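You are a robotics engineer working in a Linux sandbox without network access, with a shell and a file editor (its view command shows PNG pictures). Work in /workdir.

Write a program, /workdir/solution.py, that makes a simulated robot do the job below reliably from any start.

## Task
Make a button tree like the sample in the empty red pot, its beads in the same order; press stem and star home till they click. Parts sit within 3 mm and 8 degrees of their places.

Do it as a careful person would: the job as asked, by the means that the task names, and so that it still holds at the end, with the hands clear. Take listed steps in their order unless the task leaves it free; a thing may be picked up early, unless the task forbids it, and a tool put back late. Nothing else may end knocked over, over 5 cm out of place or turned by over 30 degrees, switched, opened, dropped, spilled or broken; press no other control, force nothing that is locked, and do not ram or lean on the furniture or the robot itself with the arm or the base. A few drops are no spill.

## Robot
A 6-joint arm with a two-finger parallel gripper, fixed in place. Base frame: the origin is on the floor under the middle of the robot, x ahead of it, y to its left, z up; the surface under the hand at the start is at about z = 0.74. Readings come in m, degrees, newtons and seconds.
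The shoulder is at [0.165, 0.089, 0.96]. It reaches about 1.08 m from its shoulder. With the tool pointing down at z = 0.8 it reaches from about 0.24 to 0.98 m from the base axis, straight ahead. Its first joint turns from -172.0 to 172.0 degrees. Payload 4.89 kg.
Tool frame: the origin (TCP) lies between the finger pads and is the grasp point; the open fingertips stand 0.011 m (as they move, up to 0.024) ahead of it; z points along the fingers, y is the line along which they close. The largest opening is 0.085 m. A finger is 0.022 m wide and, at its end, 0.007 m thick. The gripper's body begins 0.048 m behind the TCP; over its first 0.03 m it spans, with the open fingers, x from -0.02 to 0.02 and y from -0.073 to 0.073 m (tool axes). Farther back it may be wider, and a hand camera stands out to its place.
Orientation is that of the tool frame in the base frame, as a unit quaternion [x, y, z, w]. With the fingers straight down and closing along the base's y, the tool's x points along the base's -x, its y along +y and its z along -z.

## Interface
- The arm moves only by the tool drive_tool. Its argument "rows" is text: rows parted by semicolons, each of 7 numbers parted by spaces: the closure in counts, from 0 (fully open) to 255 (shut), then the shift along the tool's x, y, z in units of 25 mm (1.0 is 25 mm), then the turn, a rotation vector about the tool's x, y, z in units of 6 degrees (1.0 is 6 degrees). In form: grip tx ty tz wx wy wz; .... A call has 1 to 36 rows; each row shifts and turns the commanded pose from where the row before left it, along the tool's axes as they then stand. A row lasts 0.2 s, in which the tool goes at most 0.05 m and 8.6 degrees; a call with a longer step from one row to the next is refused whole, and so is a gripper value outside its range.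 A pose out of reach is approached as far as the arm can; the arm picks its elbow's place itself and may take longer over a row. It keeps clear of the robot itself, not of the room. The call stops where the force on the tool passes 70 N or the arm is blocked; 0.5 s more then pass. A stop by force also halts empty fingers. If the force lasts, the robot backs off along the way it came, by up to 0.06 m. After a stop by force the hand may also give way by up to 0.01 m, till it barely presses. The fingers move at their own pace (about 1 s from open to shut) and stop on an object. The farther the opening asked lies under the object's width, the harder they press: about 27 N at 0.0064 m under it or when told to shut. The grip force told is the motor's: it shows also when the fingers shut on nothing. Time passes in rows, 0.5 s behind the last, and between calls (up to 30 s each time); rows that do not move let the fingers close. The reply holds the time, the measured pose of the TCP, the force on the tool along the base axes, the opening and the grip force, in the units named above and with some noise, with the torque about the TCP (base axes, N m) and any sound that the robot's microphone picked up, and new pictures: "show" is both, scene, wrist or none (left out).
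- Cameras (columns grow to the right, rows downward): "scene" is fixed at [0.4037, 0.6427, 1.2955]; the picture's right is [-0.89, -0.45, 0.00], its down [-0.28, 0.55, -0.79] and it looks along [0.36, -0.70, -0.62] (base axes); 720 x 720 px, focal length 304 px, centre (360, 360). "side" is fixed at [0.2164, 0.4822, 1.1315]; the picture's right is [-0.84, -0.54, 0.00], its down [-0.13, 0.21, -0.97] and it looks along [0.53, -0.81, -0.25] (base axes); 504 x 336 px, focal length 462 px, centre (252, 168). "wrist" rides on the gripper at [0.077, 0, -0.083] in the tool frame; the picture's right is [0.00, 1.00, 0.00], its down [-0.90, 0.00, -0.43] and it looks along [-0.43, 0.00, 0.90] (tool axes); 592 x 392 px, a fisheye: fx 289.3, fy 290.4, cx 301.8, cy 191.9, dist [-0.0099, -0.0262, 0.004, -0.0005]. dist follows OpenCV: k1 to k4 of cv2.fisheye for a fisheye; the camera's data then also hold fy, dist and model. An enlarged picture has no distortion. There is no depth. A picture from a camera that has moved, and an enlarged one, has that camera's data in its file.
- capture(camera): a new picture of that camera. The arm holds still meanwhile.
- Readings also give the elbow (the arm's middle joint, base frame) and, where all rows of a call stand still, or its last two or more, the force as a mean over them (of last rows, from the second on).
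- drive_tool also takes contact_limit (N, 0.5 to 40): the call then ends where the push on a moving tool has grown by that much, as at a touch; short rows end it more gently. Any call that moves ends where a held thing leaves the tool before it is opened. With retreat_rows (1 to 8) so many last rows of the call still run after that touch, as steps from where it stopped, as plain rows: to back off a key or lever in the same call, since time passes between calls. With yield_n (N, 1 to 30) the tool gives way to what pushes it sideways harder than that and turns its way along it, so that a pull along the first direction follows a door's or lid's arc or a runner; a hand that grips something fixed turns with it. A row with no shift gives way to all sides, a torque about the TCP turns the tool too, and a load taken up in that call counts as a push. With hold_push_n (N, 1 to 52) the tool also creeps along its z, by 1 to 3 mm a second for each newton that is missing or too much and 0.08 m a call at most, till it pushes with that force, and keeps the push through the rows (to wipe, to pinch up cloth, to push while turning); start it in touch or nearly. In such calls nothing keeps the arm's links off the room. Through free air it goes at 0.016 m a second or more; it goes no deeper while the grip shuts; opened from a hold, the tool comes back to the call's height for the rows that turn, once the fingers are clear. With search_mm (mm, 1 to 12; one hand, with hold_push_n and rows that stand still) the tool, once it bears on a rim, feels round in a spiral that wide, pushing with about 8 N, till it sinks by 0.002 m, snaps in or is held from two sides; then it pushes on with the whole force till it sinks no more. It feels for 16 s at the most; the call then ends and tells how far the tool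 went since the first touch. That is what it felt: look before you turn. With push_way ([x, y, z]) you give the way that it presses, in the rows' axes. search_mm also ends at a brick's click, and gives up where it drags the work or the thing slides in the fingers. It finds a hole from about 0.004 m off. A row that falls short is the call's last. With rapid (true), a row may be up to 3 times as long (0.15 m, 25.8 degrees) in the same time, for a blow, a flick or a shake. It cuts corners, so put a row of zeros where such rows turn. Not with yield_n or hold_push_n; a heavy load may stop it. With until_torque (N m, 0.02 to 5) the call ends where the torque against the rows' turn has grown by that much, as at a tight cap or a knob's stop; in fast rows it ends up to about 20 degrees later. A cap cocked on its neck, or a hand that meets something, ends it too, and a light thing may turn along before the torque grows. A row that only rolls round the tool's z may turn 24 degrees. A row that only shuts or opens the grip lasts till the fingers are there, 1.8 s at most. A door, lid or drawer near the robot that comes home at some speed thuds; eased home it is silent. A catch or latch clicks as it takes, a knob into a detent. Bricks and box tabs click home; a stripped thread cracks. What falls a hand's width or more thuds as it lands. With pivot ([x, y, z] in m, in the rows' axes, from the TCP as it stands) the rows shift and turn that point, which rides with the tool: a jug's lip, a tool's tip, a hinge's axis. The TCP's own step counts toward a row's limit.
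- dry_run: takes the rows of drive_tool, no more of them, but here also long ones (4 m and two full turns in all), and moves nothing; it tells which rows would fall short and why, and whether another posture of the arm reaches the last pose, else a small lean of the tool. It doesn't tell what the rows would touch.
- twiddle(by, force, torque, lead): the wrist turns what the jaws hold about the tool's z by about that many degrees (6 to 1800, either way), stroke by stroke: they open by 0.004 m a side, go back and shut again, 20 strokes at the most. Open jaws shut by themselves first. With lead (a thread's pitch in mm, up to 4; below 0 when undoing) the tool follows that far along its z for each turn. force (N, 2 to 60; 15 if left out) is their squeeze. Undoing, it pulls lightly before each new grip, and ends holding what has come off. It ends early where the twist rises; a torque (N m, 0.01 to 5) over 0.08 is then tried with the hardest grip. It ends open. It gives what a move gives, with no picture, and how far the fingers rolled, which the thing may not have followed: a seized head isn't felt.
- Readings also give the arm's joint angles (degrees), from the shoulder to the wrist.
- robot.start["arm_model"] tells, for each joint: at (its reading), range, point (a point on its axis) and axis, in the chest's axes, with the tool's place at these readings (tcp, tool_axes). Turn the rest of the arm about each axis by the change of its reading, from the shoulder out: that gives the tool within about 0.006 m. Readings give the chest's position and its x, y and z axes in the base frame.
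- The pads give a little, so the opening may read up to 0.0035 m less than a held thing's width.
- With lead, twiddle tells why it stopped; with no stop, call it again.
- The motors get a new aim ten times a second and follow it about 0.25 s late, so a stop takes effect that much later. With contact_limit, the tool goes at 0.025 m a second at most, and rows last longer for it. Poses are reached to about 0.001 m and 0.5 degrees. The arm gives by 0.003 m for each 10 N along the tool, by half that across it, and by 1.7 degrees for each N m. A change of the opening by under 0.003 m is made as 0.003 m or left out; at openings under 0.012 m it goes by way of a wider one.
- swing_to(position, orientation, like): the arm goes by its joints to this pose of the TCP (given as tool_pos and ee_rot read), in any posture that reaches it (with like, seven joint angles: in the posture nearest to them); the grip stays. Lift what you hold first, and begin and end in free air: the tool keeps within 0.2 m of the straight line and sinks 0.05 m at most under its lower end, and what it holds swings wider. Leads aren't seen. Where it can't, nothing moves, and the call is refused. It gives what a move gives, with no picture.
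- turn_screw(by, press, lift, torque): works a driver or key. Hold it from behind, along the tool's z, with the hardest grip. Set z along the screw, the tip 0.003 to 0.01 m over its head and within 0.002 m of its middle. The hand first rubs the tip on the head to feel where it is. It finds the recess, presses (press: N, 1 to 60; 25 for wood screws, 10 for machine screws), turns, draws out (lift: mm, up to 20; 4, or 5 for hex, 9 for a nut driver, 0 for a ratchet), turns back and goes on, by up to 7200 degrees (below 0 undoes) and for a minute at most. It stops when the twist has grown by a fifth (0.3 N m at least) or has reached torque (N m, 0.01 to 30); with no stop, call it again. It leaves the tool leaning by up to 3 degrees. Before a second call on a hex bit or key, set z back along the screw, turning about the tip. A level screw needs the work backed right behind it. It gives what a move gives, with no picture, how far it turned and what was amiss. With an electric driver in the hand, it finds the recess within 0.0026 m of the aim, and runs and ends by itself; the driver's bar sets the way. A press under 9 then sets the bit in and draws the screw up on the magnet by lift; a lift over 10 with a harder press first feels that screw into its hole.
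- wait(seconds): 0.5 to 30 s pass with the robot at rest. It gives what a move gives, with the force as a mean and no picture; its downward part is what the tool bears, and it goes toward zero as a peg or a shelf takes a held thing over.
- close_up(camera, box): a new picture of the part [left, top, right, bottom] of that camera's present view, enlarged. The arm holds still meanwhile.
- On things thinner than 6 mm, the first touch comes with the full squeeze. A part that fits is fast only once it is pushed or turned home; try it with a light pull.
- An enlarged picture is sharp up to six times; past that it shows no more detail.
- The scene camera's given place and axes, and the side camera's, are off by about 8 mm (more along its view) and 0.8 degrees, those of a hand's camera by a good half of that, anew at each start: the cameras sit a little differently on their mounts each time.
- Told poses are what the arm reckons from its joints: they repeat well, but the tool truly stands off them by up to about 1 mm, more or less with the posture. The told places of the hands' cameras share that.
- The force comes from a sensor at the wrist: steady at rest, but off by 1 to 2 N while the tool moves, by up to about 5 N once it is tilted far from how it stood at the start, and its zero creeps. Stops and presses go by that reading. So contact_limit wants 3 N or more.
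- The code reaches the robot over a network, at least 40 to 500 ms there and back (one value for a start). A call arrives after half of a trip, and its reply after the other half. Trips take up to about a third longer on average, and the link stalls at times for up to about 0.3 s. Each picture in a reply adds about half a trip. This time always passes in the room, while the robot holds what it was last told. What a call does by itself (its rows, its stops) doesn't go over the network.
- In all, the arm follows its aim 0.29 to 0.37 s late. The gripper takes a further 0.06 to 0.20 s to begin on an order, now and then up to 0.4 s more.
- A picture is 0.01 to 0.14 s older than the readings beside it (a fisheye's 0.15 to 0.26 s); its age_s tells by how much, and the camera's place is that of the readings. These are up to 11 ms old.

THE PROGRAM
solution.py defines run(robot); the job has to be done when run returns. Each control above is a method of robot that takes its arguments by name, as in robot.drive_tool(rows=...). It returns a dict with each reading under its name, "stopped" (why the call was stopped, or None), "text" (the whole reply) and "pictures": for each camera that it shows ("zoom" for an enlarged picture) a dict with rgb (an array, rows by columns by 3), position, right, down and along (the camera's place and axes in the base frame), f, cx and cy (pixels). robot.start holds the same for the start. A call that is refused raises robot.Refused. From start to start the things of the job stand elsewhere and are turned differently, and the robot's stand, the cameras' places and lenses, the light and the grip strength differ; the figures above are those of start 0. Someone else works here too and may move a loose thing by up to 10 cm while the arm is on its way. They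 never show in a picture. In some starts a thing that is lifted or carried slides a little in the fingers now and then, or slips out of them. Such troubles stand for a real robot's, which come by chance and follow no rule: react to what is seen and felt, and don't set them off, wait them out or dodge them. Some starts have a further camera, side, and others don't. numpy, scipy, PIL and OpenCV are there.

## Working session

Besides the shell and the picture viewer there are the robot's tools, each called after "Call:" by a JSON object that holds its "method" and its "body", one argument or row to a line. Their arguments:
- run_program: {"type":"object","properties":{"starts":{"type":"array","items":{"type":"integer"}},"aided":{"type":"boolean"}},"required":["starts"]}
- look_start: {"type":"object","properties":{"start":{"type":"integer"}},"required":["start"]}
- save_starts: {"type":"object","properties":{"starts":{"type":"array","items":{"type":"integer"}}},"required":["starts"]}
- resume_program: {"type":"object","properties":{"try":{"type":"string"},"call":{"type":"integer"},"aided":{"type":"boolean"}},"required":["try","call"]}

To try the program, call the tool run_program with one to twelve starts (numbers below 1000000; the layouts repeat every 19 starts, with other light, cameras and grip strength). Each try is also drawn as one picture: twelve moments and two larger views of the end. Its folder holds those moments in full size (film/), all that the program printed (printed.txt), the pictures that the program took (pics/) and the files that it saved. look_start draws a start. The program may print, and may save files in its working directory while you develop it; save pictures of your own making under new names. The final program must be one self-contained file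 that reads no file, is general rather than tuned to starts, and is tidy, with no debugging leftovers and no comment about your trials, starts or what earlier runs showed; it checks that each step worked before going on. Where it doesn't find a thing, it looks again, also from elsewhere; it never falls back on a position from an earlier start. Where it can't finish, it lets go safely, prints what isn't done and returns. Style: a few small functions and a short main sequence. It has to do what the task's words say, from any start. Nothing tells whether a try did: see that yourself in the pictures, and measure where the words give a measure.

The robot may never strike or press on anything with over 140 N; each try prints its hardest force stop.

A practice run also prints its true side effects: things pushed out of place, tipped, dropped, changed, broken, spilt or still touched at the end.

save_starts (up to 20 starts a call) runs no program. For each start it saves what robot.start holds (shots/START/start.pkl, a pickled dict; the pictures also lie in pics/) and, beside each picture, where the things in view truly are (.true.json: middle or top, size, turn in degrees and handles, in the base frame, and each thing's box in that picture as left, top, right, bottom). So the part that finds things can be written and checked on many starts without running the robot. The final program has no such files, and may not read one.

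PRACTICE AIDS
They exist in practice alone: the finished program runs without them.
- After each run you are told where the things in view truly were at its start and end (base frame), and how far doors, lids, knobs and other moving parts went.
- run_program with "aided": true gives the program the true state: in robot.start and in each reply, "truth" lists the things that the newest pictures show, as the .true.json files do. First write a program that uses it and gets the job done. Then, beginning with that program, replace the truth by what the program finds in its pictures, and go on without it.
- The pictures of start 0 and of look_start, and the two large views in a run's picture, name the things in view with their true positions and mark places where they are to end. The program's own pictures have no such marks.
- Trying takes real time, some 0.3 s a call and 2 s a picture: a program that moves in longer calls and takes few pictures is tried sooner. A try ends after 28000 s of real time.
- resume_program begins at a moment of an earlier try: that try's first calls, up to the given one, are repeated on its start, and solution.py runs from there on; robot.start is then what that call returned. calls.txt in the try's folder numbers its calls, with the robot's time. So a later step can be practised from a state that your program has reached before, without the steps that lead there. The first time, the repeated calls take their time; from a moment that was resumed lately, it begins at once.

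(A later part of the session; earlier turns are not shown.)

```bash
cd /workdir && ls && cat mk.sh && cat lg.sh && wc -l src/*.py && cat src/a_geometry.py src/b_picture.py
```

```text
base.py
dev.py
e1.py
e2.py
e3.py
e3s.py
e4.py
ed.py
feas.py
hooks.py
inject.py
lg.sh
mk.sh
mki.py
mont.py
pics
replay.py
runs
shots
sim.py
solution.py
src
src_v1
src_v2
st.py
start0
t1.py
t10.py
t11.py
t12.py
t13.py
t14.py
t15.py
t16.py
t17.py
t2.py
t3.py
t4.py
t5.py
t6.py
t7.py
t8.py
t9.py
tools_t.py
v
vis.py
x1.py
x2.py
#!/bin/bash
cd /workdir; cat src/[a-z]_*.py "$@" > solution.py; python3 -c "import ast;ast.parse(open('solution.py').read())"; wc -l solution.py
#!/bin/bash
# lg.sh run [from] [to]
awk -v a=${2:-0} -v b=${3:-99999} '$1+0>=a && $1+0<=b && /^ *[0-9]+\.[0-9] /' runs/$1/log.txt | sed 's/stopped in row/row/; s/the force on the tool changed by as much as was asked/contact/; s/; the commanded pose[^h]*\(the row.s line, as far along as the tool got\|the measured one\)//; s/; the commanded pose now lies on the row.s line, as far along as the tool got//; s/; the commanded pose is now the measured one//; s/array//g; s/  */ /g' | grep -v " hover \| start_on call\| thread (\| pick (" | cut -c1-170
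   87 src/a_geometry.py
   69 src/b_picture.py
   68 src/c_hand.py
  156 src/d_shapes.py
  230 src/e_room.py
  294 src/f_find.py
   99 src/fit.py
  329 src/g_build.py
    9 src/shapes.py
 1341 total
"""Builds a button tree like the sample: stem, reel, buttons and beads in turn, star.

A hand pose is (x, y, z, yaw, tilt): the fingers close along a level line, and lean by
`tilt` degrees toward the heading `yaw`. Lengths are metres unless they are marked mm.
"""
from dataclasses import dataclass
from functools import cached_property

import cv2
import numpy as np
from scipy import ndimage
from scipy.optimize import least_squares, linear_sum_assignment
from scipy.spatial.transform import Rotation

MM = 1e-3
UP = np.array([0.0, 0.0, 1.0])
UPRIGHT = np.eye(3)
TABLE = 0.74


class Failed(Exception):
    """A step could not be done."""


# ---------------------------------------------------------------- geometry

def norm(v):
    return np.linalg.norm(v, axis=-1)


def unit(v):
    return v / (norm(v)[..., None] + 1e-12)


def apart(a, b):
    """Level distance between places."""
    return norm(np.asarray(a)[..., :2] - np.asarray(b)[..., :2])


def at_height(place, z):
    return np.array([place[0], place[1], z])


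def rotation(vector):
    return Rotation.from_rotvec(vector).as_matrix()


def heading(yaw):
    a = np.radians(yaw)
    return np.stack([np.cos(a), np.sin(a), np.zeros_like(a)], -1)


def yaw_of(v):
    return np.degrees(np.arctan2(v[..., 1], v[..., 0]))


def tool_axes(pose):
    """The tool's x, y and z as columns, for one pose or many."""
    pose = np.asarray(pose, float)
    ahead, tilt = heading(pose[..., 3]), np.radians(pose[..., 4:])
    y, z = np.cross(UP, ahead), ahead * np.sin(tilt) - UP * np.cos(tilt)
    return np.stack([np.cross(y, z), y, z], -1)


def posed(point, offset, yaw, tilt):
    """The poses that bring `offset` (tool frame) to `point`."""
    angles = np.stack(np.broadcast_arrays(yaw, tilt), -1).astype(float)
    pose = np.concatenate([np.zeros(angles.shape[:-1] + (3,)), angles], -1)
    pose[..., :3] = point - (tool_axes(pose) @ np.asarray(offset, float)[..., None])[..., 0]
    return pose


def shifted(pose, step):
    return pose + np.r_[step, 0, 0]


def wound(pose, yaw):
    """The same pose, with its yaw within half a turn of the given one."""
    return np.r_[pose[:3], yaw + (pose[3] - yaw + 180) % 360 - 180, pose[4]]


def between(a, b, length, turn):
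    """Poses from just after a up to b, at most `length` and `turn` apart."""
    count = int(max(norm(b[:3] - a[:3]) / length, norm(b[3:] - a[3:]) / turn)) + 1
    return np.linspace(a, b, count + 1)[1:]


# ---------------------------------------------------------------- pictures

def pixels(image, uv):
    """The image's values at fractional (column, row) places; zero outside it."""
    count, depth = uv.size // 2, image.shape[2:]
    sheet = np.resize(uv.astype(np.float32), (count // 512 + 1, 512, 2))
    values = cv2.remap(image, sheet, None, cv2.INTER_LINEAR)
    return values.reshape(-1, *depth)[:count].reshape(uv.shape[:-1] + depth)


class Picture:
    """A picture of the hand camera, placed by the hand's present calibration."""

    def __init__(self, data, hand):
        self.data, self.rgb, self.gap = data, data["rgb"], hand.gap
        self.tcp, self.tool = hand.pose[:3].copy(), hand.axes
        self.size = np.array(self.rgb.shape[1::-1])
        self.place(hand.camera_error)

    def place(self, error):
        told = np.array([self.data[k] for k in ("right", "down", "along")]).T
        self.eye = self.data["position"] + self.tool @ error[:3]
        self.axes = rotation(self.tool @ error[3:]) @ told

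    def project(self, points):
        d, v = self.data, (points - self.eye) @ self.axes
        if d.get("model") != "fisheye":
            return v[..., :2] / np.maximum(v[..., 2:], 1e-6) * d["f"] + [d["cx"], d["cy"]]
        angle = np.minimum(np.arctan2(norm(v[..., :2]), v[..., 2]), 1.3)
        bent = angle * np.polyval([*d["dist"][::-1], 1], angle ** 2)
        return unit(v[..., :2]) * bent[..., None] * [d["f"], d["fy"]] + [d["cx"], d["cy"]]

    def shows(self, points):
        """Which points lie in the frame and not behind a finger."""
        uv = self.project(points)
        framed = ((uv > 3) & (uv < self.size - 4)).all(-1)
        return framed & ~behind_fingers((self.eye - self.tcp) @ self.tool, (points - self.tcp) @ self.tool, self.gap)

    @cached_property
    def edges(self):
        """Maps of the edges, from blurred to sharp; an edge is a vector at twice the angle of its normal."""
        smooth = cv2.GaussianBlur(np.log(self.rgb.astype(np.float32) + 20), (0, 0), 1.2)
        dv, du = np.gradient(smooth, axis=(0, 1))
        doubled = ((du + 1j * dv) ** 2).mean(-1)
        strength, normal = np.sqrt(abs(doubled)), np.exp(0.5j * np.angle(doubled))
        uv, step = np.dstack(np.indices(strength.shape)[::-1]), np.dstack([normal.real, normal.imag])
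        crest = (strength >= pixels(strength, uv + step)) & (strength > pixels(strength, uv - step))
        grain = max(0.006, 4 * np.percentile(strength, 30))
        field = crest * strength ** 4 / (strength ** 4 + grain ** 4) * normal ** 2
        field = np.dstack([field.real, field.imag]).astype(np.float32)
        return [cv2.GaussianBlur(field, (0, 0), blur) * blur * 2.5 for blur in (7, 3.5, 1.8, 1.2)]


def finger_reach(gap):
    """How far the fingertips stand ahead of the TCP at this opening."""
    return np.sqrt(0.0575 ** 2 - (gap / 2 - 0.0055) ** 2) - 0.033


def behind_fingers(eye, points, gap):
    """Which points (tool frame) a finger hides from the eye."""
    hidden = np.zeros(points.shape[:-1], bool)
    for x in (0.011, 0.0, -0.011):
        share = (eye[0] - x) / (eye[0] - points[..., 0] + 1e-9)
        hit = eye + (points - eye) * share[..., None]
        back, out = finger_reach(gap) - hit[..., 2], abs(hit[..., 1]) - gap / 2
        hidden |= (share > 0) & (share < 1) & (back > -MM) & (out > -MM) & (out < 0.01 + 0.7 * back)
    return hidden
```

```bash
cd /workdir && cat src/c_hand.py src/d_shapes.py
```

```text
# ---------------------------------------------------------------- the hand

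CAMERA = np.array([0.077, 0.0, -0.083])  # tool frame
OPEN = 0.085


class Hand:
    """Moves by poses and keeps the latest readings."""

    def __init__(self, robot):
        self.robot, self.closure, self.clicks = robot, 0, 0
        self.load = None  # the thing held, placed in the tool frame
        self.picked_at, self.picked_gap = None, 0.0
        self.camera_error = np.zeros(6)  # shift and turn of the hand camera, tool frame
        self.read(robot.start)
        self.first_view = Picture(robot.start["pictures"]["wrist"], self)

    def read(self, reply):
        self.axes = Rotation.from_quat(reply["ee_rot"]).as_matrix()
        yaw = yaw_of(np.cross(self.axes[:, 1], UP))
        tilt = np.degrees(np.arctan2(self.axes[:, 2] @ heading(yaw), -self.axes[2, 2]))
        self.pose = np.r_[reply["tool_pos"], yaw, tilt]
        self.gap = reply["finger_gap"]
        self.stopped = "it leant on something" if "leant on" in reply["text"] else reply["stopped"]
        self.clicks += "snap" in str(reply.get("heard"))

    def drive(self, steps, **options):
        rows = "; ".join(f"{self.closure} " + " ".join(f"{v:.4f}" for v in step) for step in steps)
        self.read(self.robot.drive_tool(rows=rows, **options))

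    def follow(self, *corners, stride=0.035, turning=True, **options):
        """Goes straight from corner to corner; False if it was stopped on the way."""
        poses, last = [], wound(self.pose, corners[0][3])
        for corner in corners:
            poses += [*between(last, corner, stride, 7.5), corner]
            last = corner
        for part in np.array_split(poses, len(poses) // 34 + 1):
            place, axes, steps = self.pose[:3], self.axes, []
            for pose, new in zip(part, tool_axes(part)):
                turn = Rotation.from_matrix(axes.T @ new).as_rotvec(degrees=True) * turning
                steps.append([*((pose[:3] - place) @ axes / 0.025), *(turn / 6)])
                place, axes = pose[:3], new
            self.drive(steps + [[0] * 6] * 2, **options)
            if self.stopped:
                return False
        return True

    def shift(self, step, **options):
        return self.follow(shifted(self.pose, step), turning=False, **options)

    def jaws(self, opening):
        self.closure = int(round(255 * (1 - min(opening, OPEN) / OPEN)))
        self.drive([[0] * 6])

    def look(self):
        return Picture(self.robot.capture(camera="wrist")["pictures"]["wrist"], self)

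    def close_up(self, point, radius):
        """An enlarged picture of what lies within `radius` of the point."""
        view, local = self.first_view, (point - self.pose[:3]) @ self.axes
        view.place(self.camera_error)
        middle = view.project(view.tcp + view.tool @ local)
        half = np.clip(view.data["f"] * radius / norm(local - CAMERA), 50, 190)
        middle = np.clip(middle, half, view.size - half)
        box = [int(v) for v in (*(middle - half), *(middle + half))]
        return Picture(self.robot.close_up(camera="wrist", box=box)["pictures"]["zoom"], self)


# ---------------------------------------------------------------- shapes and their fit to a picture

class Shape:
    """A turned part, given by its (radius, height) outline in mm about its middle.

    `plate` adds a flat piece: its (x, height) outline and half its thickness along y.
    """

    def __init__(self, outline, plate=None, half_thick=0):
        self.outline, self.half_thick = np.array(outline, float) * MM, half_thick * MM
        self.plate = None if plate is None else np.array(plate) * MM
        self.radius, self.half = self.outline.max(0)
        way = unit(np.diff(self.outline, axis=0))
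        creases = [self.ring(*corner) for corner, a, b in zip(self.outline[1:], way, way[1:])
                   if a @ b < 0.9 and corner[0] > 0]
        self.flank = np.array([[*spot, w[1], -w[0]] for a, b, w in zip(self.outline, self.outline[1:], way)
                               for spot in np.linspace(a, b, min(int(norm(b - a) / 4e-4), 120) + 3)[1:-1]
                               if w[1] > 0.2])
        self.sections = [self.section(self.outline)]
        if plate is not None:
            creases += self.plate_edges()
            self.sections.append(self.section(self.plate))
            self.radius, self.half = self.plate.max(0)[0], -self.outline[0, 1]
        self.width = 2 * (self.half_thick or self.radius)  # where the fingers take it
        self.points, self.tangents = (np.vstack(column) for column in zip(*creases))

    @staticmethod
    def ring(radius, height):
        out = heading(np.linspace(0, 360, int(20 + radius / 2e-4), endpoint=False))
        return radius * out + height * UP, np.cross(UP, out)

    def plate_edges(self):
        corners, side = np.insert(self.plate, 1, 0, axis=1), np.array([0, self.half_thick, 0])
        lines = [(a + s, b + s) for a, b in zip(corners, np.roll(corners, 1, 0)) for s in (side, -side)]
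        lines += [(a - side, a + side) for a in corners]
        return [(np.linspace(a, b, 18)[1:-1], np.tile(unit(b - a), (16, 1))) for a, b in lines]

    @staticmethod
    def section(outline):
        cells = np.zeros((2001, 1001), np.uint8)
        cv2.fillPoly(cells, [np.round(outline / 1e-4 + [500, 1000]).astype(np.int32)], 1)
        return cv2.erode(cells, np.ones((5, 5), np.uint8)) > 0

    def depth(self, axes):
        """How far its lowest point lies under its middle when it is turned like that."""
        return max((self.outline @ [norm(axes[2, :2]), -axes[2, 2]]).max(), -(self.points @ axes[2]).min())

    def contains(self, points):
        row = np.clip(points[..., 2] / 1e-4 + 1000.5, 0, 2000).astype(int)
        across = np.maximum(norm(points[..., :2]), 4e-4), points[..., 0]
        inside = [cells[row, np.clip(a / 1e-4 + 500.5, 0, 1000).astype(int)] for cells, a in zip(self.sections, across)]
        return inside[0] | inside[-1] & (abs(points[..., 1]) < self.half_thick - 2e-4)

    def hides(self, points, eye):
        return self.contains(points[:, None] + unit(eye - points)[:, None] * np.geomspace(4e-4, 0.09, 60)[:, None]).any(1)

    def edges(self, eye):
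        """Points and tangents of the creases and contours that show from the eye."""
        radius, height, out, up = self.flank.T
        cosine = (radius - up * (eye[2] - height) / out) / (norm(eye[:2]) + 1e-9)
        radius, height, out, up = self.flank[abs(cosine) < 1].T[..., None]
        points, tangents = [self.points], [self.tangents]
        for side in (-1, 1):
            way = heading(yaw_of(eye) + side * np.degrees(np.arccos(cosine[abs(cosine) < 1])))
            points.append(way * radius + UP * height)
            tangents.append(unit(np.cross(way * out + UP * up, eye - points[-1])))
        points, tangents = np.vstack(points), np.vstack(tangents)
        seen = ~self.hides(points, eye)
        return points[seen], tangents[seen]


def slides(*ways):
    return [[*way, 0, 0, 0] for way in ways]


def level(size):
    return slides((size, 0, 0), (0, size, 0))


def turns(*axes, arm=(0, 0, 0)):
    """Turns about a pivot from which `arm` leads to the shape's middle."""
    return [[*np.cross(axis, arm), *axis] for axis in axes]


def fit(picture, shape, place, axes, freedom, keep=None):
    """Lays the shape's edges on the picture's: returns its place, its axes and the share that matches.

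    `freedom` lists the ways it may be off (`slides` and `turns`), each as long as is likely.
    `keep` tells which of the shape's points to use.
    """
    freedom, random = np.array(freedom, float), np.random.default_rng(0)

    def moved(amounts):
        change = amounts @ freedom
        return place + change[..., :3], rotation(change[..., 3:]) @ axes

    def narrow_down(fields):
        best, spread, count = np.zeros(len(freedom)), np.eye(len(freedom)), 2000
        for field in fields:
            middle, frame = moved(best)
            points, tangents = shape.edges((picture.eye - middle) @ frame)
            used = np.flatnonzero(picture.shows(middle + points @ frame.T) & (keep(points) if keep else True))
            if len(used) < 30:
                return place, axes, 0.0
            used = random.permutation(used)[:400]
            ends = picture.project(middle + [points[used], points[used] + 1e-4 * tangents[used]] @ frame.T)
            du, dv = unit(ends[1] - ends[0]).T
            doubled = np.stack([dv ** 2 - du ** 2, -2 * du * dv], -1)
            for _ in range(4):
                tries = np.vstack([best, random.multivariate_normal(best, spread, count)])
                middles, frames = moved(tries)
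                uv = picture.project(middles[:, None] + points[used] @ frames.transpose(0, 2, 1))
                match = (pixels(field, uv) * doubled).sum(-1).mean(-1)
                elite = np.argsort(0.004 * (tries ** 2).sum(1) - match)[:max(12, count // 40)]
                best, scatter, count = tries[elite[0]], tries[elite] - tries[elite[0]], 200
                spread = 1.5 * scatter.T @ scatter / len(elite) + 1e-6 * np.eye(len(best))
        return *moved(tempered(best)), match[elite[0]]

    def tempered(amounts):
        """Apparent size tells distance only roughly, so along the line of sight the expected place counts too."""
        doubt = np.r_[place - picture.eye, 0, 0, 0] * 0.15 * MM / max(shape.radius, shape.half)
        way = np.linalg.lstsq(freedom.T, doubt, rcond=None)[0]
        return amounts - np.allclose(way @ freedom, doubt) * way * (way @ amounts) / (way @ way + 1)

    return best_fit([narrow_down(picture.edges), narrow_down(picture.edges[2:])])


def best_fit(fits):
    return max(fits, key=lambda result: result[2])


def bored(half, outside):
    """The shape of a part with the kit's chamfered hole."""
    hole = [(4.4, 0.8 - half), (5.2, -half)]
    return Shape(hole + outside + [(r, -z) for r, z in hole[::-1]] + hole)


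def mirrored(upper):
    return [(r, -z) for r, z in upper[::-1]] + upper


def button(width):
    r = width / 2
    return bored(4.5, mirrored([(r, 3.3), (r - 1.2, 4.5)]) + [(r - 2.85, 4.5), (r - 2.85, 1.5), (6.8, 1.5), (6.8, 4.5)])


BUTTONS = [button(width) for width in (58, 50, 43, 36, 29)]
BEAD = bored(8, [(np.sqrt(106 - 0.94 * z * z), z) for z in np.linspace(-8, 8, 61)])
REEL = bored(13, mirrored([(14.4, 6.6), (13.6, 9.1), (15, 10), (15, 12), (14, 13)]))
STEM = Shape([(0, -93), (3, -93), (4, -91.5), (4, 81.2), (3, 83.2), (3, 91.1), (2, 93), (0, 93)])
POT = Shape([(0, -23), (35.7, -23), (41.9, 15), (44.4, 15), (44.4, 22.1), (43.5, 23), (40.7, 23), (40.7, 22.9),
             (5.2, 22.9), (4.2, 21.9), (4.2, -1), (0, -1)])
STAR = Shape([(0, -20.2), (7.3, -20.2), (7.3, -17.5), (5.7, -12.6), (5.3, -7.6), (0, -7.6)],
             [(r * np.sin(k * np.pi / 5), 0.5 + r * np.cos(k * np.pi / 5)) for k, r in enumerate([19.4, 9.2] * 5)], 4.7)
```

```bash
cd /workdir && cat src/e_room.py src/f_find.py
```

```text
# ---------------------------------------------------------------- the room and ways through it

CELL = 0.0025
CORNER = np.array([0.1, -0.9, TABLE])
GROUND = CORNER + CELL * np.insert(np.dstack(np.indices((480, 600))), 2, 0, axis=2)
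SHOULDER = np.array([0.06, 0.0, 0.96])  # on the first joint's axis
UPPER_ARM, FOREARM = 0.425, 0.392
TALLEST = 0.26  # what stands on the table is lower than the hand is at the start
SPREAD = 0.55  # how far from their middle the kit's parts are looked for
BLOCKED = 1e4  # the cost of a pose that touches something or is out of reach


@dataclass(eq=False)
class Thing:
    name: str
    shape: Shape
    place: np.ndarray
    axes: np.ndarray
    colour: np.ndarray = None

    @property
    def upright(self):
        return self.axes[2, 2] > 0.9

    def along(self, length):
        """The point on its axis that lies so far over its middle."""
        return self.place + length * self.axes[:, 2]

    def spine(self):
        reach = max(self.shape.half - self.shape.radius, 0)
        return self.along(np.linspace(-reach, reach, int(2 * reach / 0.02) + 2)[:, None])


def is_green(tint):
    return (tint[..., 1] > 0.43) & (tint[..., 1] > 1.3 * tint[..., 2])


def is_red(tint):
    return (tint[..., 1] < 0.295) & (tint[..., 0] > 0.39) & (tint[..., 1] < 1.2 * tint[..., 2])


def is_pale(tint):
    return norm(tint - 1 / 3) < 0.09


def is_wood(tint):
    return (tint[..., 0] > 0.38) & (tint[..., 0] < 0.55) & (tint[..., 2] < 0.29) & (tint[..., 1] > 0.28)


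def is_gold(tint):
    return (tint[..., 2] < 0.17) & (tint[..., 1] > 0.28) & (tint[..., 0] > 0.45)


def arm_heading(wrist):
    return yaw_of(wrist - SHOULDER) - np.degrees(np.arcsin(np.minimum(0.134 / apart(wrist, SHOULDER), 1)))


def arm_posture(tcp, axes):
    """Ball centres along wrist and forearm, and by how many degrees the joints keep off their ends."""
    x, y, z = np.moveaxis(axes, -1, 0)
    wrist = tcp - 0.242 * z
    out, left = heading(arm_heading(wrist)), heading(arm_heading(wrist) + 90)
    link = unit(np.cross(z, left))
    end = wrist - 0.1 * link - 0.127 * left
    ahead, rise = ((end - SHOULDER) * out).sum(-1), end[..., 2] - SHOULDER[2]
    cosine = (ahead ** 2 + rise ** 2 - UPPER_ARM ** 2 - FOREARM ** 2) / (2 * UPPER_ARM * FOREARM)
    bend = np.arccos(np.clip(cosine, -1, 1))
    lean = np.arctan2(ahead, rise) - np.arctan2(FOREARM * np.sin(bend), UPPER_ARM + FOREARM * np.cos(bend))
    elbow = SHOULDER + UPPER_ARM * (out * np.sin(lean)[..., None] + UP * np.cos(lean)[..., None])
    pitch = np.degrees(lean + bend + np.arctan2(link[..., 2], (link * out).sum(-1)))
    roll = np.degrees(np.arctan2((link * y).sum(-1), -(link * x).sum(-1)))
    off_body = np.maximum(22 - arm_heading(wrist), np.degrees(lean) + 10)
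    spare = np.min([np.degrees(bend) - 14, 150 - np.degrees(bend), 215 - pitch, pitch - 20, 168 - abs(roll),
                    60 - np.degrees(np.arcsin(abs((z * left).sum(-1)))), off_body], 0)
    forearm = [end + share * (elbow - end) for share in (-0.02, 0.1, 0.22, 0.35, 0.5, 0.7, 1)]
    balls = [wrist, wrist - 0.06 * link, wrist - 0.115 * link, end + 0.075 * left, *forearm]
    return np.stack(balls, -2), spare


ARM_RADII = [0.062, 0.048, 0.048, 0.048] + [0.072] * 7


def hand_balls(gap):
    """Balls (x, y, z, radius) in the tool frame that cover the fingers, the gripper and the camera."""
    tip, pad = finger_reach(gap), gap / 2
    finger = [(0.006, pad + 0.004, tip - 0.005, 0.006), (-0.006, pad + 0.004, tip - 0.005, 0.006),
              (0, pad + 0.005, tip - 0.02, 0.012), (0, pad + 0.013, tip - 0.043, 0.017),
              (0, 0.04 + 0.4 * pad, -0.058, 0.02)]
    body = [(0, 0, z, 0.043) for z in (-0.09, -0.12, -0.15, -0.19)]
    fittings = [(0.083, 0, -0.096, 0.023), (0.055, 0, -0.115, 0.015), (-0.043, 0, -0.11, 0.028)]
    return np.array(finger + [(x, -y, z, r) for x, y, z, r in finger] + body + fittings)


class Room:
    """The table's free top, the walls round it and what stands on it."""

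    def __init__(self, first):
        ahead = GROUND[120:280, 280:440]
        self.table_colour = np.median(pixels(first.rgb, first.project(ahead))[first.shows(ahead)], 0)
        self.things, self.mishaps = [], []
        self.clutter = None  # what covered the table, apart from the kit, when the work began
        self.carve([first])
        covered = GROUND[self.taken]
        self.middle = np.percentile(covered[self.share(is_green, covered + 0.009 * UP) > 0.5], [10, 90], 0).mean(0)

    def tint(self, rgb):
        """A colour's shares of red, green and blue, with the light's own cast taken out."""
        relative = (rgb + 4.0) / (self.table_colour + 4)
        return relative / relative.sum(-1, keepdims=True)

    def bare_table(self, picture):
        rgb = cv2.GaussianBlur(picture.rgb.astype(np.float32), (0, 0), 0.8)
        off = self.tint(rgb) - 1 / 3
        alike = (norm(off) < 0.035) & (off[..., 1] > -0.009)
        light = rgb[..., 1] / np.median(rgb[..., 1][alike])
        alike &= (light > 0.25) & (light < 1.2 * ndimage.grey_opening(light, 15)) & (light < 1.5) & (rgb.max(-1) < 225)
        weight, green = (ndimage.gaussian_filter(v, 15) for v in (alike * 1.0, alike * off[..., 1]))
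        bare = ndimage.binary_opening(alike & (off[..., 1] > green / (weight + 1e-6) - 0.0045))
        patches = ndimage.label(bare)[0]
        return (bare & (np.bincount(patches.ravel())[patches] > 300)).astype(np.float32)

    def carve(self, pictures):
        """Space is free wherever some picture shows bare table through it."""
        self.views = [(picture, self.bare_table(picture)) for picture in pictures]
        labels = ndimage.label(self.is_free(GROUND + 0.006 * UP))[0]
        top = labels == np.argmax(np.bincount(labels[labels > 0]))
        rows, columns = top[top.sum(1) > 40], top.T[top.sum(0) > 40]
        near, right = (np.percentile(lines.argmax(1), 20) for lines in (columns, rows))
        far, left = (lines.shape[1] - np.percentile(lines[:, ::-1].argmax(1), 20) for lines in (columns, rows))
        low, high = CORNER[:2] + CELL * np.array([[near, right], [far, left]])
        within = ((GROUND[..., :2] > low + 0.005) & (GROUND[..., :2] < high - 0.008)).all(-1)
        self.low, self.high = low - 0.007, high + 0.004  # the blurred border does not count as bare
        self.taken = ndimage.binary_opening(within & (labels == 0), iterations=2)
        self.lids, self.field = [], None
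        for thing in list(self.things):
            self.note(thing)

    def forget(self, *things):
        self.things = [other for other in self.things if other not in things]

    def note(self, thing):
        """Takes a measured thing in place of its rough outline; of the star's holder, the foot stays."""
        self.forget(thing)
        self.things.append(thing)
        self.lids += [(spot, thing.shape.radius + 0.02, 0) for spot in thing.spine()
                      if thing.shape not in (STEM, STAR) or not thing.upright]
        if thing.shape is STAR and thing.upright:
            self.lids.append((thing.place, 0.1, thing.place[2] - STAR.half - TABLE))
        self.field = None

    def share(self, test, points):
        """In what share of the views the colour at each point passes the test."""
        shown = np.array([picture.shows(points) for picture, _ in self.views])
        passed = [test(self.tint(pixels(picture.rgb, picture.project(points)))) for picture, _ in self.views]
        return (shown & passed).sum(0) / (shown.sum(0) + 0.5)

    def is_free(self, points):
        return np.max([pixels(bare, picture.project(points)) for picture, bare in self.views], 0) > 0.5

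    def unexplained(self, margin):
        """What covers the table farther than `margin` from all known things."""
        return self.taken & np.all([apart(GROUND, thing.place) > thing.shape.radius + margin for thing in self.things], 0)

    def distance_field(self):
        """Distances to whatever covers the table and is not a known thing, in cells of 5 x 5 x 10 mm."""
        ground, column = GROUND[::2, ::2], self.taken[::2, ::2].copy()
        lid = np.full(column.shape, TALLEST)
        for place, radius, height in self.lids:
            lid[(apart(ground, place) < radius) & (lid > height)] = height
        solid = np.zeros(column.shape + (40,), bool)
        for level in range(40):
            column &= 0.01 * level < lid
            solid[..., level] = column
            column[column] = ~self.is_free(ground[column] + 0.01 * (level + 0.5) * UP)
        return ndimage.distance_transform_edt(~solid, sampling=(2 * CELL, 2 * CELL, 0.01))

    def clearance(self, points, ignore):
        """Distance from each point to the nearest wall or thing."""
        if self.field is None:
            self.field = self.distance_field()
        cells = (points - CORNER) / [2 * CELL, 2 * CELL, 0.01]
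        room = ndimage.map_coordinates(self.field, np.moveaxis(cells, -1, 0), order=1, mode="nearest")
        x, y, z = np.moveaxis(points, -1, 0)
        room = np.min([room, self.high[0] - x, self.high[1] - y, y - self.low[1]], 0)
        for thing in self.things:
            if thing not in ignore:
                top = thing.place[2] + thing.shape.depth(-thing.axes)
                for cx, cy, _ in [thing.place] if thing.upright else thing.spine():
                    beside = np.maximum(np.hypot(x - cx, y - cy) - thing.shape.radius, 0)
                    room = np.minimum(room, np.hypot(beside, np.maximum(z - top, 0)))
        return room

    def risk(self, poses, gap, load=None, ignore=(), margin=0.025):
        """A cost for each pose that grows near anything in the room, a joint's end or an earlier mishap."""
        balls = hand_balls(gap)
        if load:
            balls = np.vstack([balls, np.insert(load.spine(), 3, min(load.shape.radius, 0.02), axis=1)])
        tcp, axes = poses[..., :3], tool_axes(poses)
        arm, spare = arm_posture(tcp, axes)
        centres = np.concatenate([tcp[..., None, :] + balls[:, :3] @ np.swapaxes(axes, -1, -2), arm], -2)
        radii = np.r_[balls[:, 3], ARM_RADII]
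        over_table = centres[..., 2] - TABLE + margin * (np.arange(len(radii)) < 10)
        room = np.minimum(self.clearance(centres, [load, *ignore]), over_table) - radii
        soft = 4 * (np.maximum(1 - room / margin, 0) ** 3).sum(-1) + 4 * np.maximum(1 - spare / 10, 0) ** 2
        for pose in self.mishaps:
            soft = soft + 30 * ((norm(tcp - pose[:3]) < 0.03) & (axes[..., 2] @ tool_axes(pose)[:, 2] > 0.98))
        return soft + BLOCKED * ((room.min(-1) < 0) | (spare < 0))

    def way(self, start, goal, gap, load):
        """The corners of a clear path: up, across (by a detour if need be) and down."""
        start, goal = (wound(pose, arm_heading(pose[:3])) for pose in (start, goal))
        random, options = np.random.default_rng(0), []
        floor, tight = min(start[2], goal[2]), self.risk(start, gap, load) >= BLOCKED
        for trial in range(400):
            height = floor + (0.03 * trial if trial < 14 else random.uniform(0, 0.35))
            first, last = (shifted(pose, UP * max(height - pose[2], 0)) for pose in (start, goal))
            corners = [first, last, goal]
            if trial >= 14:
                corners.insert(1, (first + last) / 2 + random.normal(0, [0.12, 0.12, 0.04, 25, 15]))
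                first[2], last[2] = (random.uniform(pose[2], max(height, pose[2])) for pose in (start, goal))
            poses = np.vstack([between(a, b, 0.012, 3) for a, b in zip([start, *corners], corners)])
            risks = self.risk(poses, gap, load, margin=0.04)
            leaving = np.argmin(risks[:5] >= BLOCKED) if tight else 0
            options.append((risks.sum() + 0.5 * len(poses), risks[leaving:].max() >= BLOCKED, corners))
            _, blocked, corners = min(options, key=lambda option: option[0])
            if not blocked and trial in (13, 100, 399):
                return corners
        raise Failed("there is no clear way for the arm")


# ---------------------------------------------------------------- finding things

GOOD, SURE = 0.3, 0.5  # shares of matching edges: for a thing that is expected, and to tell what it is
OVERVIEW = np.array([0.5, 0.0, 1.18, 0.0, 15.0])
LEANS = np.arange(-60, 61, 5.0)
YAWS, TILTS = (a.ravel() for a in np.meshgrid(np.arange(-180, 171, 10.0), LEANS))
RING = heading(np.arange(0, 360, 30.0))
COLUMN = np.linspace(0, 1, 10)[:, None] * UP

# What the tall things look like from afar: colours, and where they are from the thing's foot.
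RED_RIM = is_red, 0.0425 * RING + 0.046 * UP
EMPTY_POT_MARKS = RED_RIM, (is_pale, 0.02 * RING + 0.046 * UP)
SAMPLE_MARKS = RED_RIM, (is_green, 0.075 * UP + 0.1 * COLUMN)
STAR_MARKS = (is_gold, 0.035 * UP + 0.025 * COLUMN),


def go(hand, room, goal):
    """Travels round whatever is in the way."""
    arrived = hand.follow(*room.way(hand.pose, goal, hand.gap, hand.load))
    check_hold(hand)
    if not arrived or norm(hand.pose[:3] - goal[:3]) > 0.005:
        room.mishaps += [hand.pose, goal]
        raise Failed(f"the arm was held up ({hand.stopped})")


def check_hold(hand):
    if hand.load and hand.gap < hand.picked_gap - 0.004:
        name, hand.load = hand.load.name, None
        raise Failed(f"the {name} slipped out")


def cheapest(options, costs, what):
    if costs.min() >= BLOCKED:
        raise Failed(f"the arm has no room to {what}")
    return options[np.argmin(costs)]


def face(hand, room, point, distance, yaw=0.0, tilt=0.0, side=15.0):
    """Brings the camera to that distance from the point, as nearly as it can with this yaw and tilt."""
    sight = np.array([-np.sin(np.radians(side)), 0, np.cos(np.radians(side))])
    poses = posed(point, CAMERA + distance * sight, YAWS, TILTS)
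    lines = point - (tool_axes(poses) @ sight)[:, None] * np.linspace(0.08, distance, 20)[:, None]
    costs = room.risk(poses, hand.gap, hand.load, margin=0.04) + 20 * (room.clearance(lines, ()).min(1) < 0.008)
    costs += (norm(heading(YAWS) - heading(yaw)) / 0.6) ** 2 + ((TILTS - tilt) / 8) ** 2
    go(hand, room, cheapest(poses, costs, "look"))


def survey(hand, room, turn=0.0):
    """Maps the table anew from five places."""
    go(hand, room, OVERVIEW)
    pictures = [hand.look()]
    for way in heading(turn + np.array([140.0, 220, 320, 40])):
        face(hand, room, room.middle + 0.18 * way, 0.48, yaw=-turn, tilt=-10)
        pictures.append(hand.look())
    room.carve(pictures)


def search(hand, room, what, finder, *details):
    """Runs the finder on the map, and on new maps from other sides till it has a result."""
    for turn in (None, 35.0, -35.0):
        try:
            if turn:
                survey(hand, room, turn)
            if found := finder(hand, room, *details):
                return found
        except Failed as trouble:
            print(f"Looking again: {trouble}.")
    raise Failed(f"{what} cannot be found")


def likeliest(room, marks):
    """The three spots on the table, clear of known pots, that best show the marks."""
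    spots = GROUND[room.taken & (apart(GROUND, room.middle) < SPREAD)]
    scores = np.prod([room.share(test, spots[:, None] + offsets).mean(1) for test, offsets in marks], 0)
    for pot in (thing for thing in room.things if thing.shape is POT):
        scores[apart(spots, pot.place) < 0.06] = 0
    for _ in range(3):
        if scores.max() > 0.08:
            near = apart(spots, spots[np.argmax(scores)])
            yield spots[(near < 0.03) & (scores > 0.93 * scores.max())].mean(0)
            scores[near < 0.06] = 0


def measure(hand, thing, freedom, slack=0.016, enough=GOOD):
    """Looks closely where the thing should be and corrects its place; False if it is not there."""
    head = STEM.half - 0.012 if thing.shape is STEM else 0
    picture = hand.close_up(thing.along(head), thing.shape.radius + slack)
    place, axes, match = fit(picture, thing.shape, thing.place, thing.axes, freedom,
                             keep=lambda points: points[:, 2] > head - (0.015 if head else 1))
    if match > enough:
        thing.place, thing.axes = place, axes
    return match > enough


def find_pot(hand, room, marks):
    for spot in likeliest(room, marks):
        pot = Thing("pot", POT, spot + POT.half * UP, UPRIGHT)
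        face(hand, room, pot.place, 0.42, tilt=10)
        if measure(hand, pot, level(0.012) + slides(UP * 0.003), slack=0.04):
            pot.place[2] = TABLE + POT.half
            return pot


def calibrate(hand, room, pot):
    """Finds how the camera sits on the hand, and the pot's place; False if the views of the pot disagree."""
    pictures, sightings = [], []
    for yaw, tilt, distance, side in ((0, 0, 0.33, 25), (0, 25, 0.22, 25), (-70, -20, 0.27, 8), (-130, 15, 0.22, 10),
                                      (0, -25, 0.17, 25), (70, 10, 0.2, 20), (130, -20, 0.3, 30)):
        face(hand, room, pot.place, distance, yaw, tilt, side)
        pictures.append(hand.close_up(pot.place, 0.075))
        place, _, match = fit(pictures[-1], POT, pot.place, UPRIGHT, slides(*UPRIGHT * 0.009))
        sightings.append((place - pictures[-1].eye) @ pictures[-1].axes)
        if match < GOOD:
            return False

    def misfit(guess):
        for picture in pictures:
            picture.place(guess[:6])
        seen = np.array([(guess[6:] - picture.eye) @ picture.axes for picture in pictures])
        off = (seen - sightings) / [0.3 * MM, 0.3 * MM, 0.5 * MM]
        return np.r_[off.ravel(), guess[:3] / (5 * MM), guess[3:6] / 0.01, (guess[8] - TABLE - POT.half) / MM]

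    result = least_squares(misfit, np.r_[hand.camera_error, pot.place])
    if abs(result.fun[:-7]).max() > 4:
        return False
    hand.camera_error, pot.place = result.x[:6], at_height(result.x[6:], TABLE + POT.half)
    for picture, _ in room.views:
        picture.place(hand.camera_error)
    room.carve([picture for picture, _ in room.views])
    return True


def find_empty_pot(hand, room):
    pot = find_pot(hand, room, EMPTY_POT_MARKS)
    if pot:
        room.note(pot)
        if calibrate(hand, room, pot):
            return pot
        room.forget(pot)


def find_star(hand, room):
    for spot in likeliest(room, STAR_MARKS):
        place = spot + (0.026 + STAR.half) * UP
        face(hand, room, place, 0.33, tilt=15)
        picture, freedom = hand.close_up(place, 0.04), level(0.004) + turns(UP * 0.2)
        place, axes, match = best_fit(fit(picture, STAR, place, axes, freedom) for axes in spun(UPRIGHT, 180))
        if match > SURE:
            return Thing("star", STAR, place, axes)


def find_stem(hand, room):
    """The stem stands in one holder with the star, before one of its faces."""
    star = find_star(hand, room)
    for side in (0.052, -0.052) if star else ():
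        stem = Thing("stem", STEM, at_height(star.place + side * star.axes[:, 1], TABLE + 0.006 + STEM.half), UPRIGHT)
        face(hand, room, stem.along(STEM.half), 0.22, tilt=10)
        if measure(hand, stem, level(0.003), enough=0.4):
            return stem


def spun(axes, span):
    """The axes, turned about the vertical in steps of 30 degrees."""
    return [rotation(UP * turn) @ axes for turn in np.radians(np.arange(0, span, 30))]


def fallen(shape):
    """The ways other than its own in which a part can lie."""
    if shape is STAR:
        turned = [(0, 0, 0), (94, 0, 0), (0, 72, 0), (0, 144, 0)]
        return [axes for turn in np.radians(turned) for axes in spun(rotation(turn), 360)]
    on_side = rotation([0, np.pi / 2, 0])
    return spun(on_side, 360) + [on_side @ on_side] if shape in BUTTONS else spun(on_side, 180)


def bead_colour(room, picture, middle, heights):
    """The colour of a bead's near side at these heights above its middle."""
    ways = heading(yaw_of(picture.eye - middle) + np.linspace(-40, 40, 9))
    points = np.vstack([middle + np.sqrt(0.01 ** 2 - z ** 2) * ways + z * UP for z in heights])
    return room.tint(np.median(pixels(picture.rgb, picture.project(points)), 0))


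def identify(hand, room, spot, guesses):
    """The part at the spot, if one of the guesses (shape, axes) fits it."""
    face(hand, room, spot, 0.33, tilt=5)
    picture = hand.close_up(spot + 0.008 * UP, max(shape.radius for shape, _ in guesses) + 0.022)
    freedom = level(0.005) + turns(UP * 0.15)
    fits = [(*fit(picture, shape, spot + shape.depth(axes) * UP, axes, freedom), shape) for shape, axes in guesses]
    place, axes, match, shape = max(fits, key=lambda result: result[2] * (1 if result[1][2, 2] > 0.9 else 0.85))
    if match > SURE:
        name = {BEAD: "bead", REEL: "reel", STAR: "star"}.get(shape, "button")
        return Thing(name, shape, place, axes, bead_colour(room, picture, place, (0.002, 0.004, 0.006)))


def unknown_blobs(room, covered, near):
    """(spot, upright parts that are of its size) for the round patches that are not known yet, the nearest first."""
    inside = ndimage.gaussian_filter(ndimage.distance_transform_edt(covered), 1) * CELL
    peaks = (inside == ndimage.maximum_filter(inside, 9)) & (inside > 0.003)
    for spot, radius in sorted(zip(GROUND[peaks], inside[peaks] + 0.001), key=lambda blob: apart(blob[0], near)):
        if not any(apart(spot, thing.place) < thing.shape.radius + 0.003 for thing in room.things):
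            yield spot, [shape for shape in (REEL, BEAD, *BUTTONS) if -0.008 < shape.radius - radius < 0.01]


def find_parts(hand, room, wanted):
    """Notes parts of the wanted shapes and strikes them off that list; True once it is empty."""
    for spot, shapes in unknown_blobs(room, room.taken, room.middle):
        if apart(spot, room.middle) < SPREAD and any(shape in wanted for shape in shapes):
            part = identify(hand, room, spot, [(shape, UPRIGHT) for shape in shapes])
            if part and part.shape in wanted:
                room.note(part)
                wanted.remove(part.shape)
    return not wanted


def find_lost_part(hand, room, thing):
    """Tries the newly covered spots that have the thing's colour, however it may lie there."""
    test = {STAR: is_gold, REEL: is_wood, BEAD: lambda tint: norm(tint - thing.colour) < 0.12}.get(thing.shape, is_green)
    for spot, shapes in unknown_blobs(room, room.unexplained(0) & ~room.clutter, thing.place):
        if room.share(test, spot + 0.008 * UP + np.vstack([0.004 * RING, 0.008 * RING])).mean() > 0.1:
            guesses = [(shape, UPRIGHT) for shape in {*shapes, thing.shape}]
            part = identify(hand, room, spot, guesses + [(thing.shape, axes) for axes in fallen(thing.shape)])
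            if part and part.shape is thing.shape and (part.shape is not BEAD or test(part.colour)):
                return part


def find_fallen_stem(hand, room):
    """Looks for a wooden line on the table: from above for its place, then from the side for its slope."""
    wood, scores = room.share(is_wood, GROUND + 0.006 * UP).astype(np.float32), []
    ways, offsets = heading(np.arange(0, 180, 3.0)), (GROUND[:81, :81] - GROUND[40, 40])
    for way in ways:
        line = (abs(offsets @ way) < STEM.half) * np.exp(-(offsets @ np.cross(UP, way) / 0.005) ** 2)
        beside = (abs(offsets @ way) < STEM.half) * np.exp(-(offsets @ np.cross(UP, way) / 0.02) ** 2)
        scores.append(cv2.filter2D(wood, -1, line / line.sum() - beside / beside.sum()))
    scores = np.array(scores)
    for _ in range(3):
        turn, *cell = np.unravel_index(np.argmax(scores), scores.shape)
        place, way = GROUND[tuple(cell)] + STEM.radius * UP, ways[turn]
        scores[:, apart(GROUND, place) < 0.1] = 0
        across = np.cross(UP, way)
        face(hand, room, place, 0.36, tilt=-15)
        picture, freedom = hand.close_up(place, 0.12), slides(way * 0.012, across * 0.004, UP * 0.003) + turns(UP * 0.03)
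        place, axes, match = best_fit(fit(picture, STEM, place, rotation(across * end), freedom)
                                      for end in (-np.pi / 2, np.pi / 2))
        face(hand, room, place, 0.33, yaw=yaw_of(across * np.sign(across[0])), tilt=25)
        freedom = slides(way * 0.003, across * 0.001, UP * 0.004) + turns(across * 0.05, UP * 0.005)
        place, axes, match = fit(hand.close_up(place, 0.11), STEM, place, axes, freedom)
        if match > GOOD:
            return Thing("stem", STEM, place, axes)


def find_loose(hand, room, thing):
    if thing.shape is STEM:
        return find_stem(hand, room) or find_fallen_stem(hand, room)
    return thing.shape is STAR and find_star(hand, room) or find_lost_part(hand, room, thing)


def find_again(hand, room, thing):
    """Searches the table for a thing that is not where it was."""
    room.forget(thing)
    survey(hand, room)
    found = search(hand, room, f"the {thing.name}", find_loose, thing)
    thing.place, thing.axes = found.place, found.axes
    room.note(thing)


# ---------------------------------------------------------------- reading a tree

LAYERS = [REEL] + [shape for disc in BUTTONS for shape in (disc, BEAD)]
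SEATS = TABLE + 2 * POT.half + np.cumsum([2 * shape.half for shape in LAYERS]) - [shape.half for shape in LAYERS]


def read_tree(hand, room, pot, yaw):
    """Looks at a whole tree from the side: its beads' colours from the bottom up, if all buttons sit right."""
    middle = at_height(pot.place, SEATS[4])
    face(hand, room, middle, 0.3, yaw, tilt=55)
    picture, colours = hand.close_up(middle, 0.11), []
    for shape, seat in zip(LAYERS[1::2], SEATS[1::2]):
        place, _, match = fit(picture, shape, at_height(middle, seat), UPRIGHT, level(0.002) + slides(UP * 0.002),
                              keep=lambda points: norm(points[:, :2]) > shape.radius - 0.004)
        if match < GOOD or abs(place[2] - seat) > 0.005:
            return None
        colours.append(bead_colour(room, picture, place + (shape.half + BEAD.half) * UP, (-0.004, -0.003, -0.002)))
    return colours


def in_sample_order(hand, room, sample, beads):
    for yaw in yaw_of(sample.place - SHOULDER) + np.array([0, -30, 30]):
        colours = read_tree(hand, room, sample, yaw)
        if colours:
            unlike = norm(np.array(colours)[:, None] - [bead.colour for bead in beads])
            return [beads[k] for k in linear_sum_assignment(unlike ** 2)[1]]
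    raise Failed("the sample cannot be read")
```

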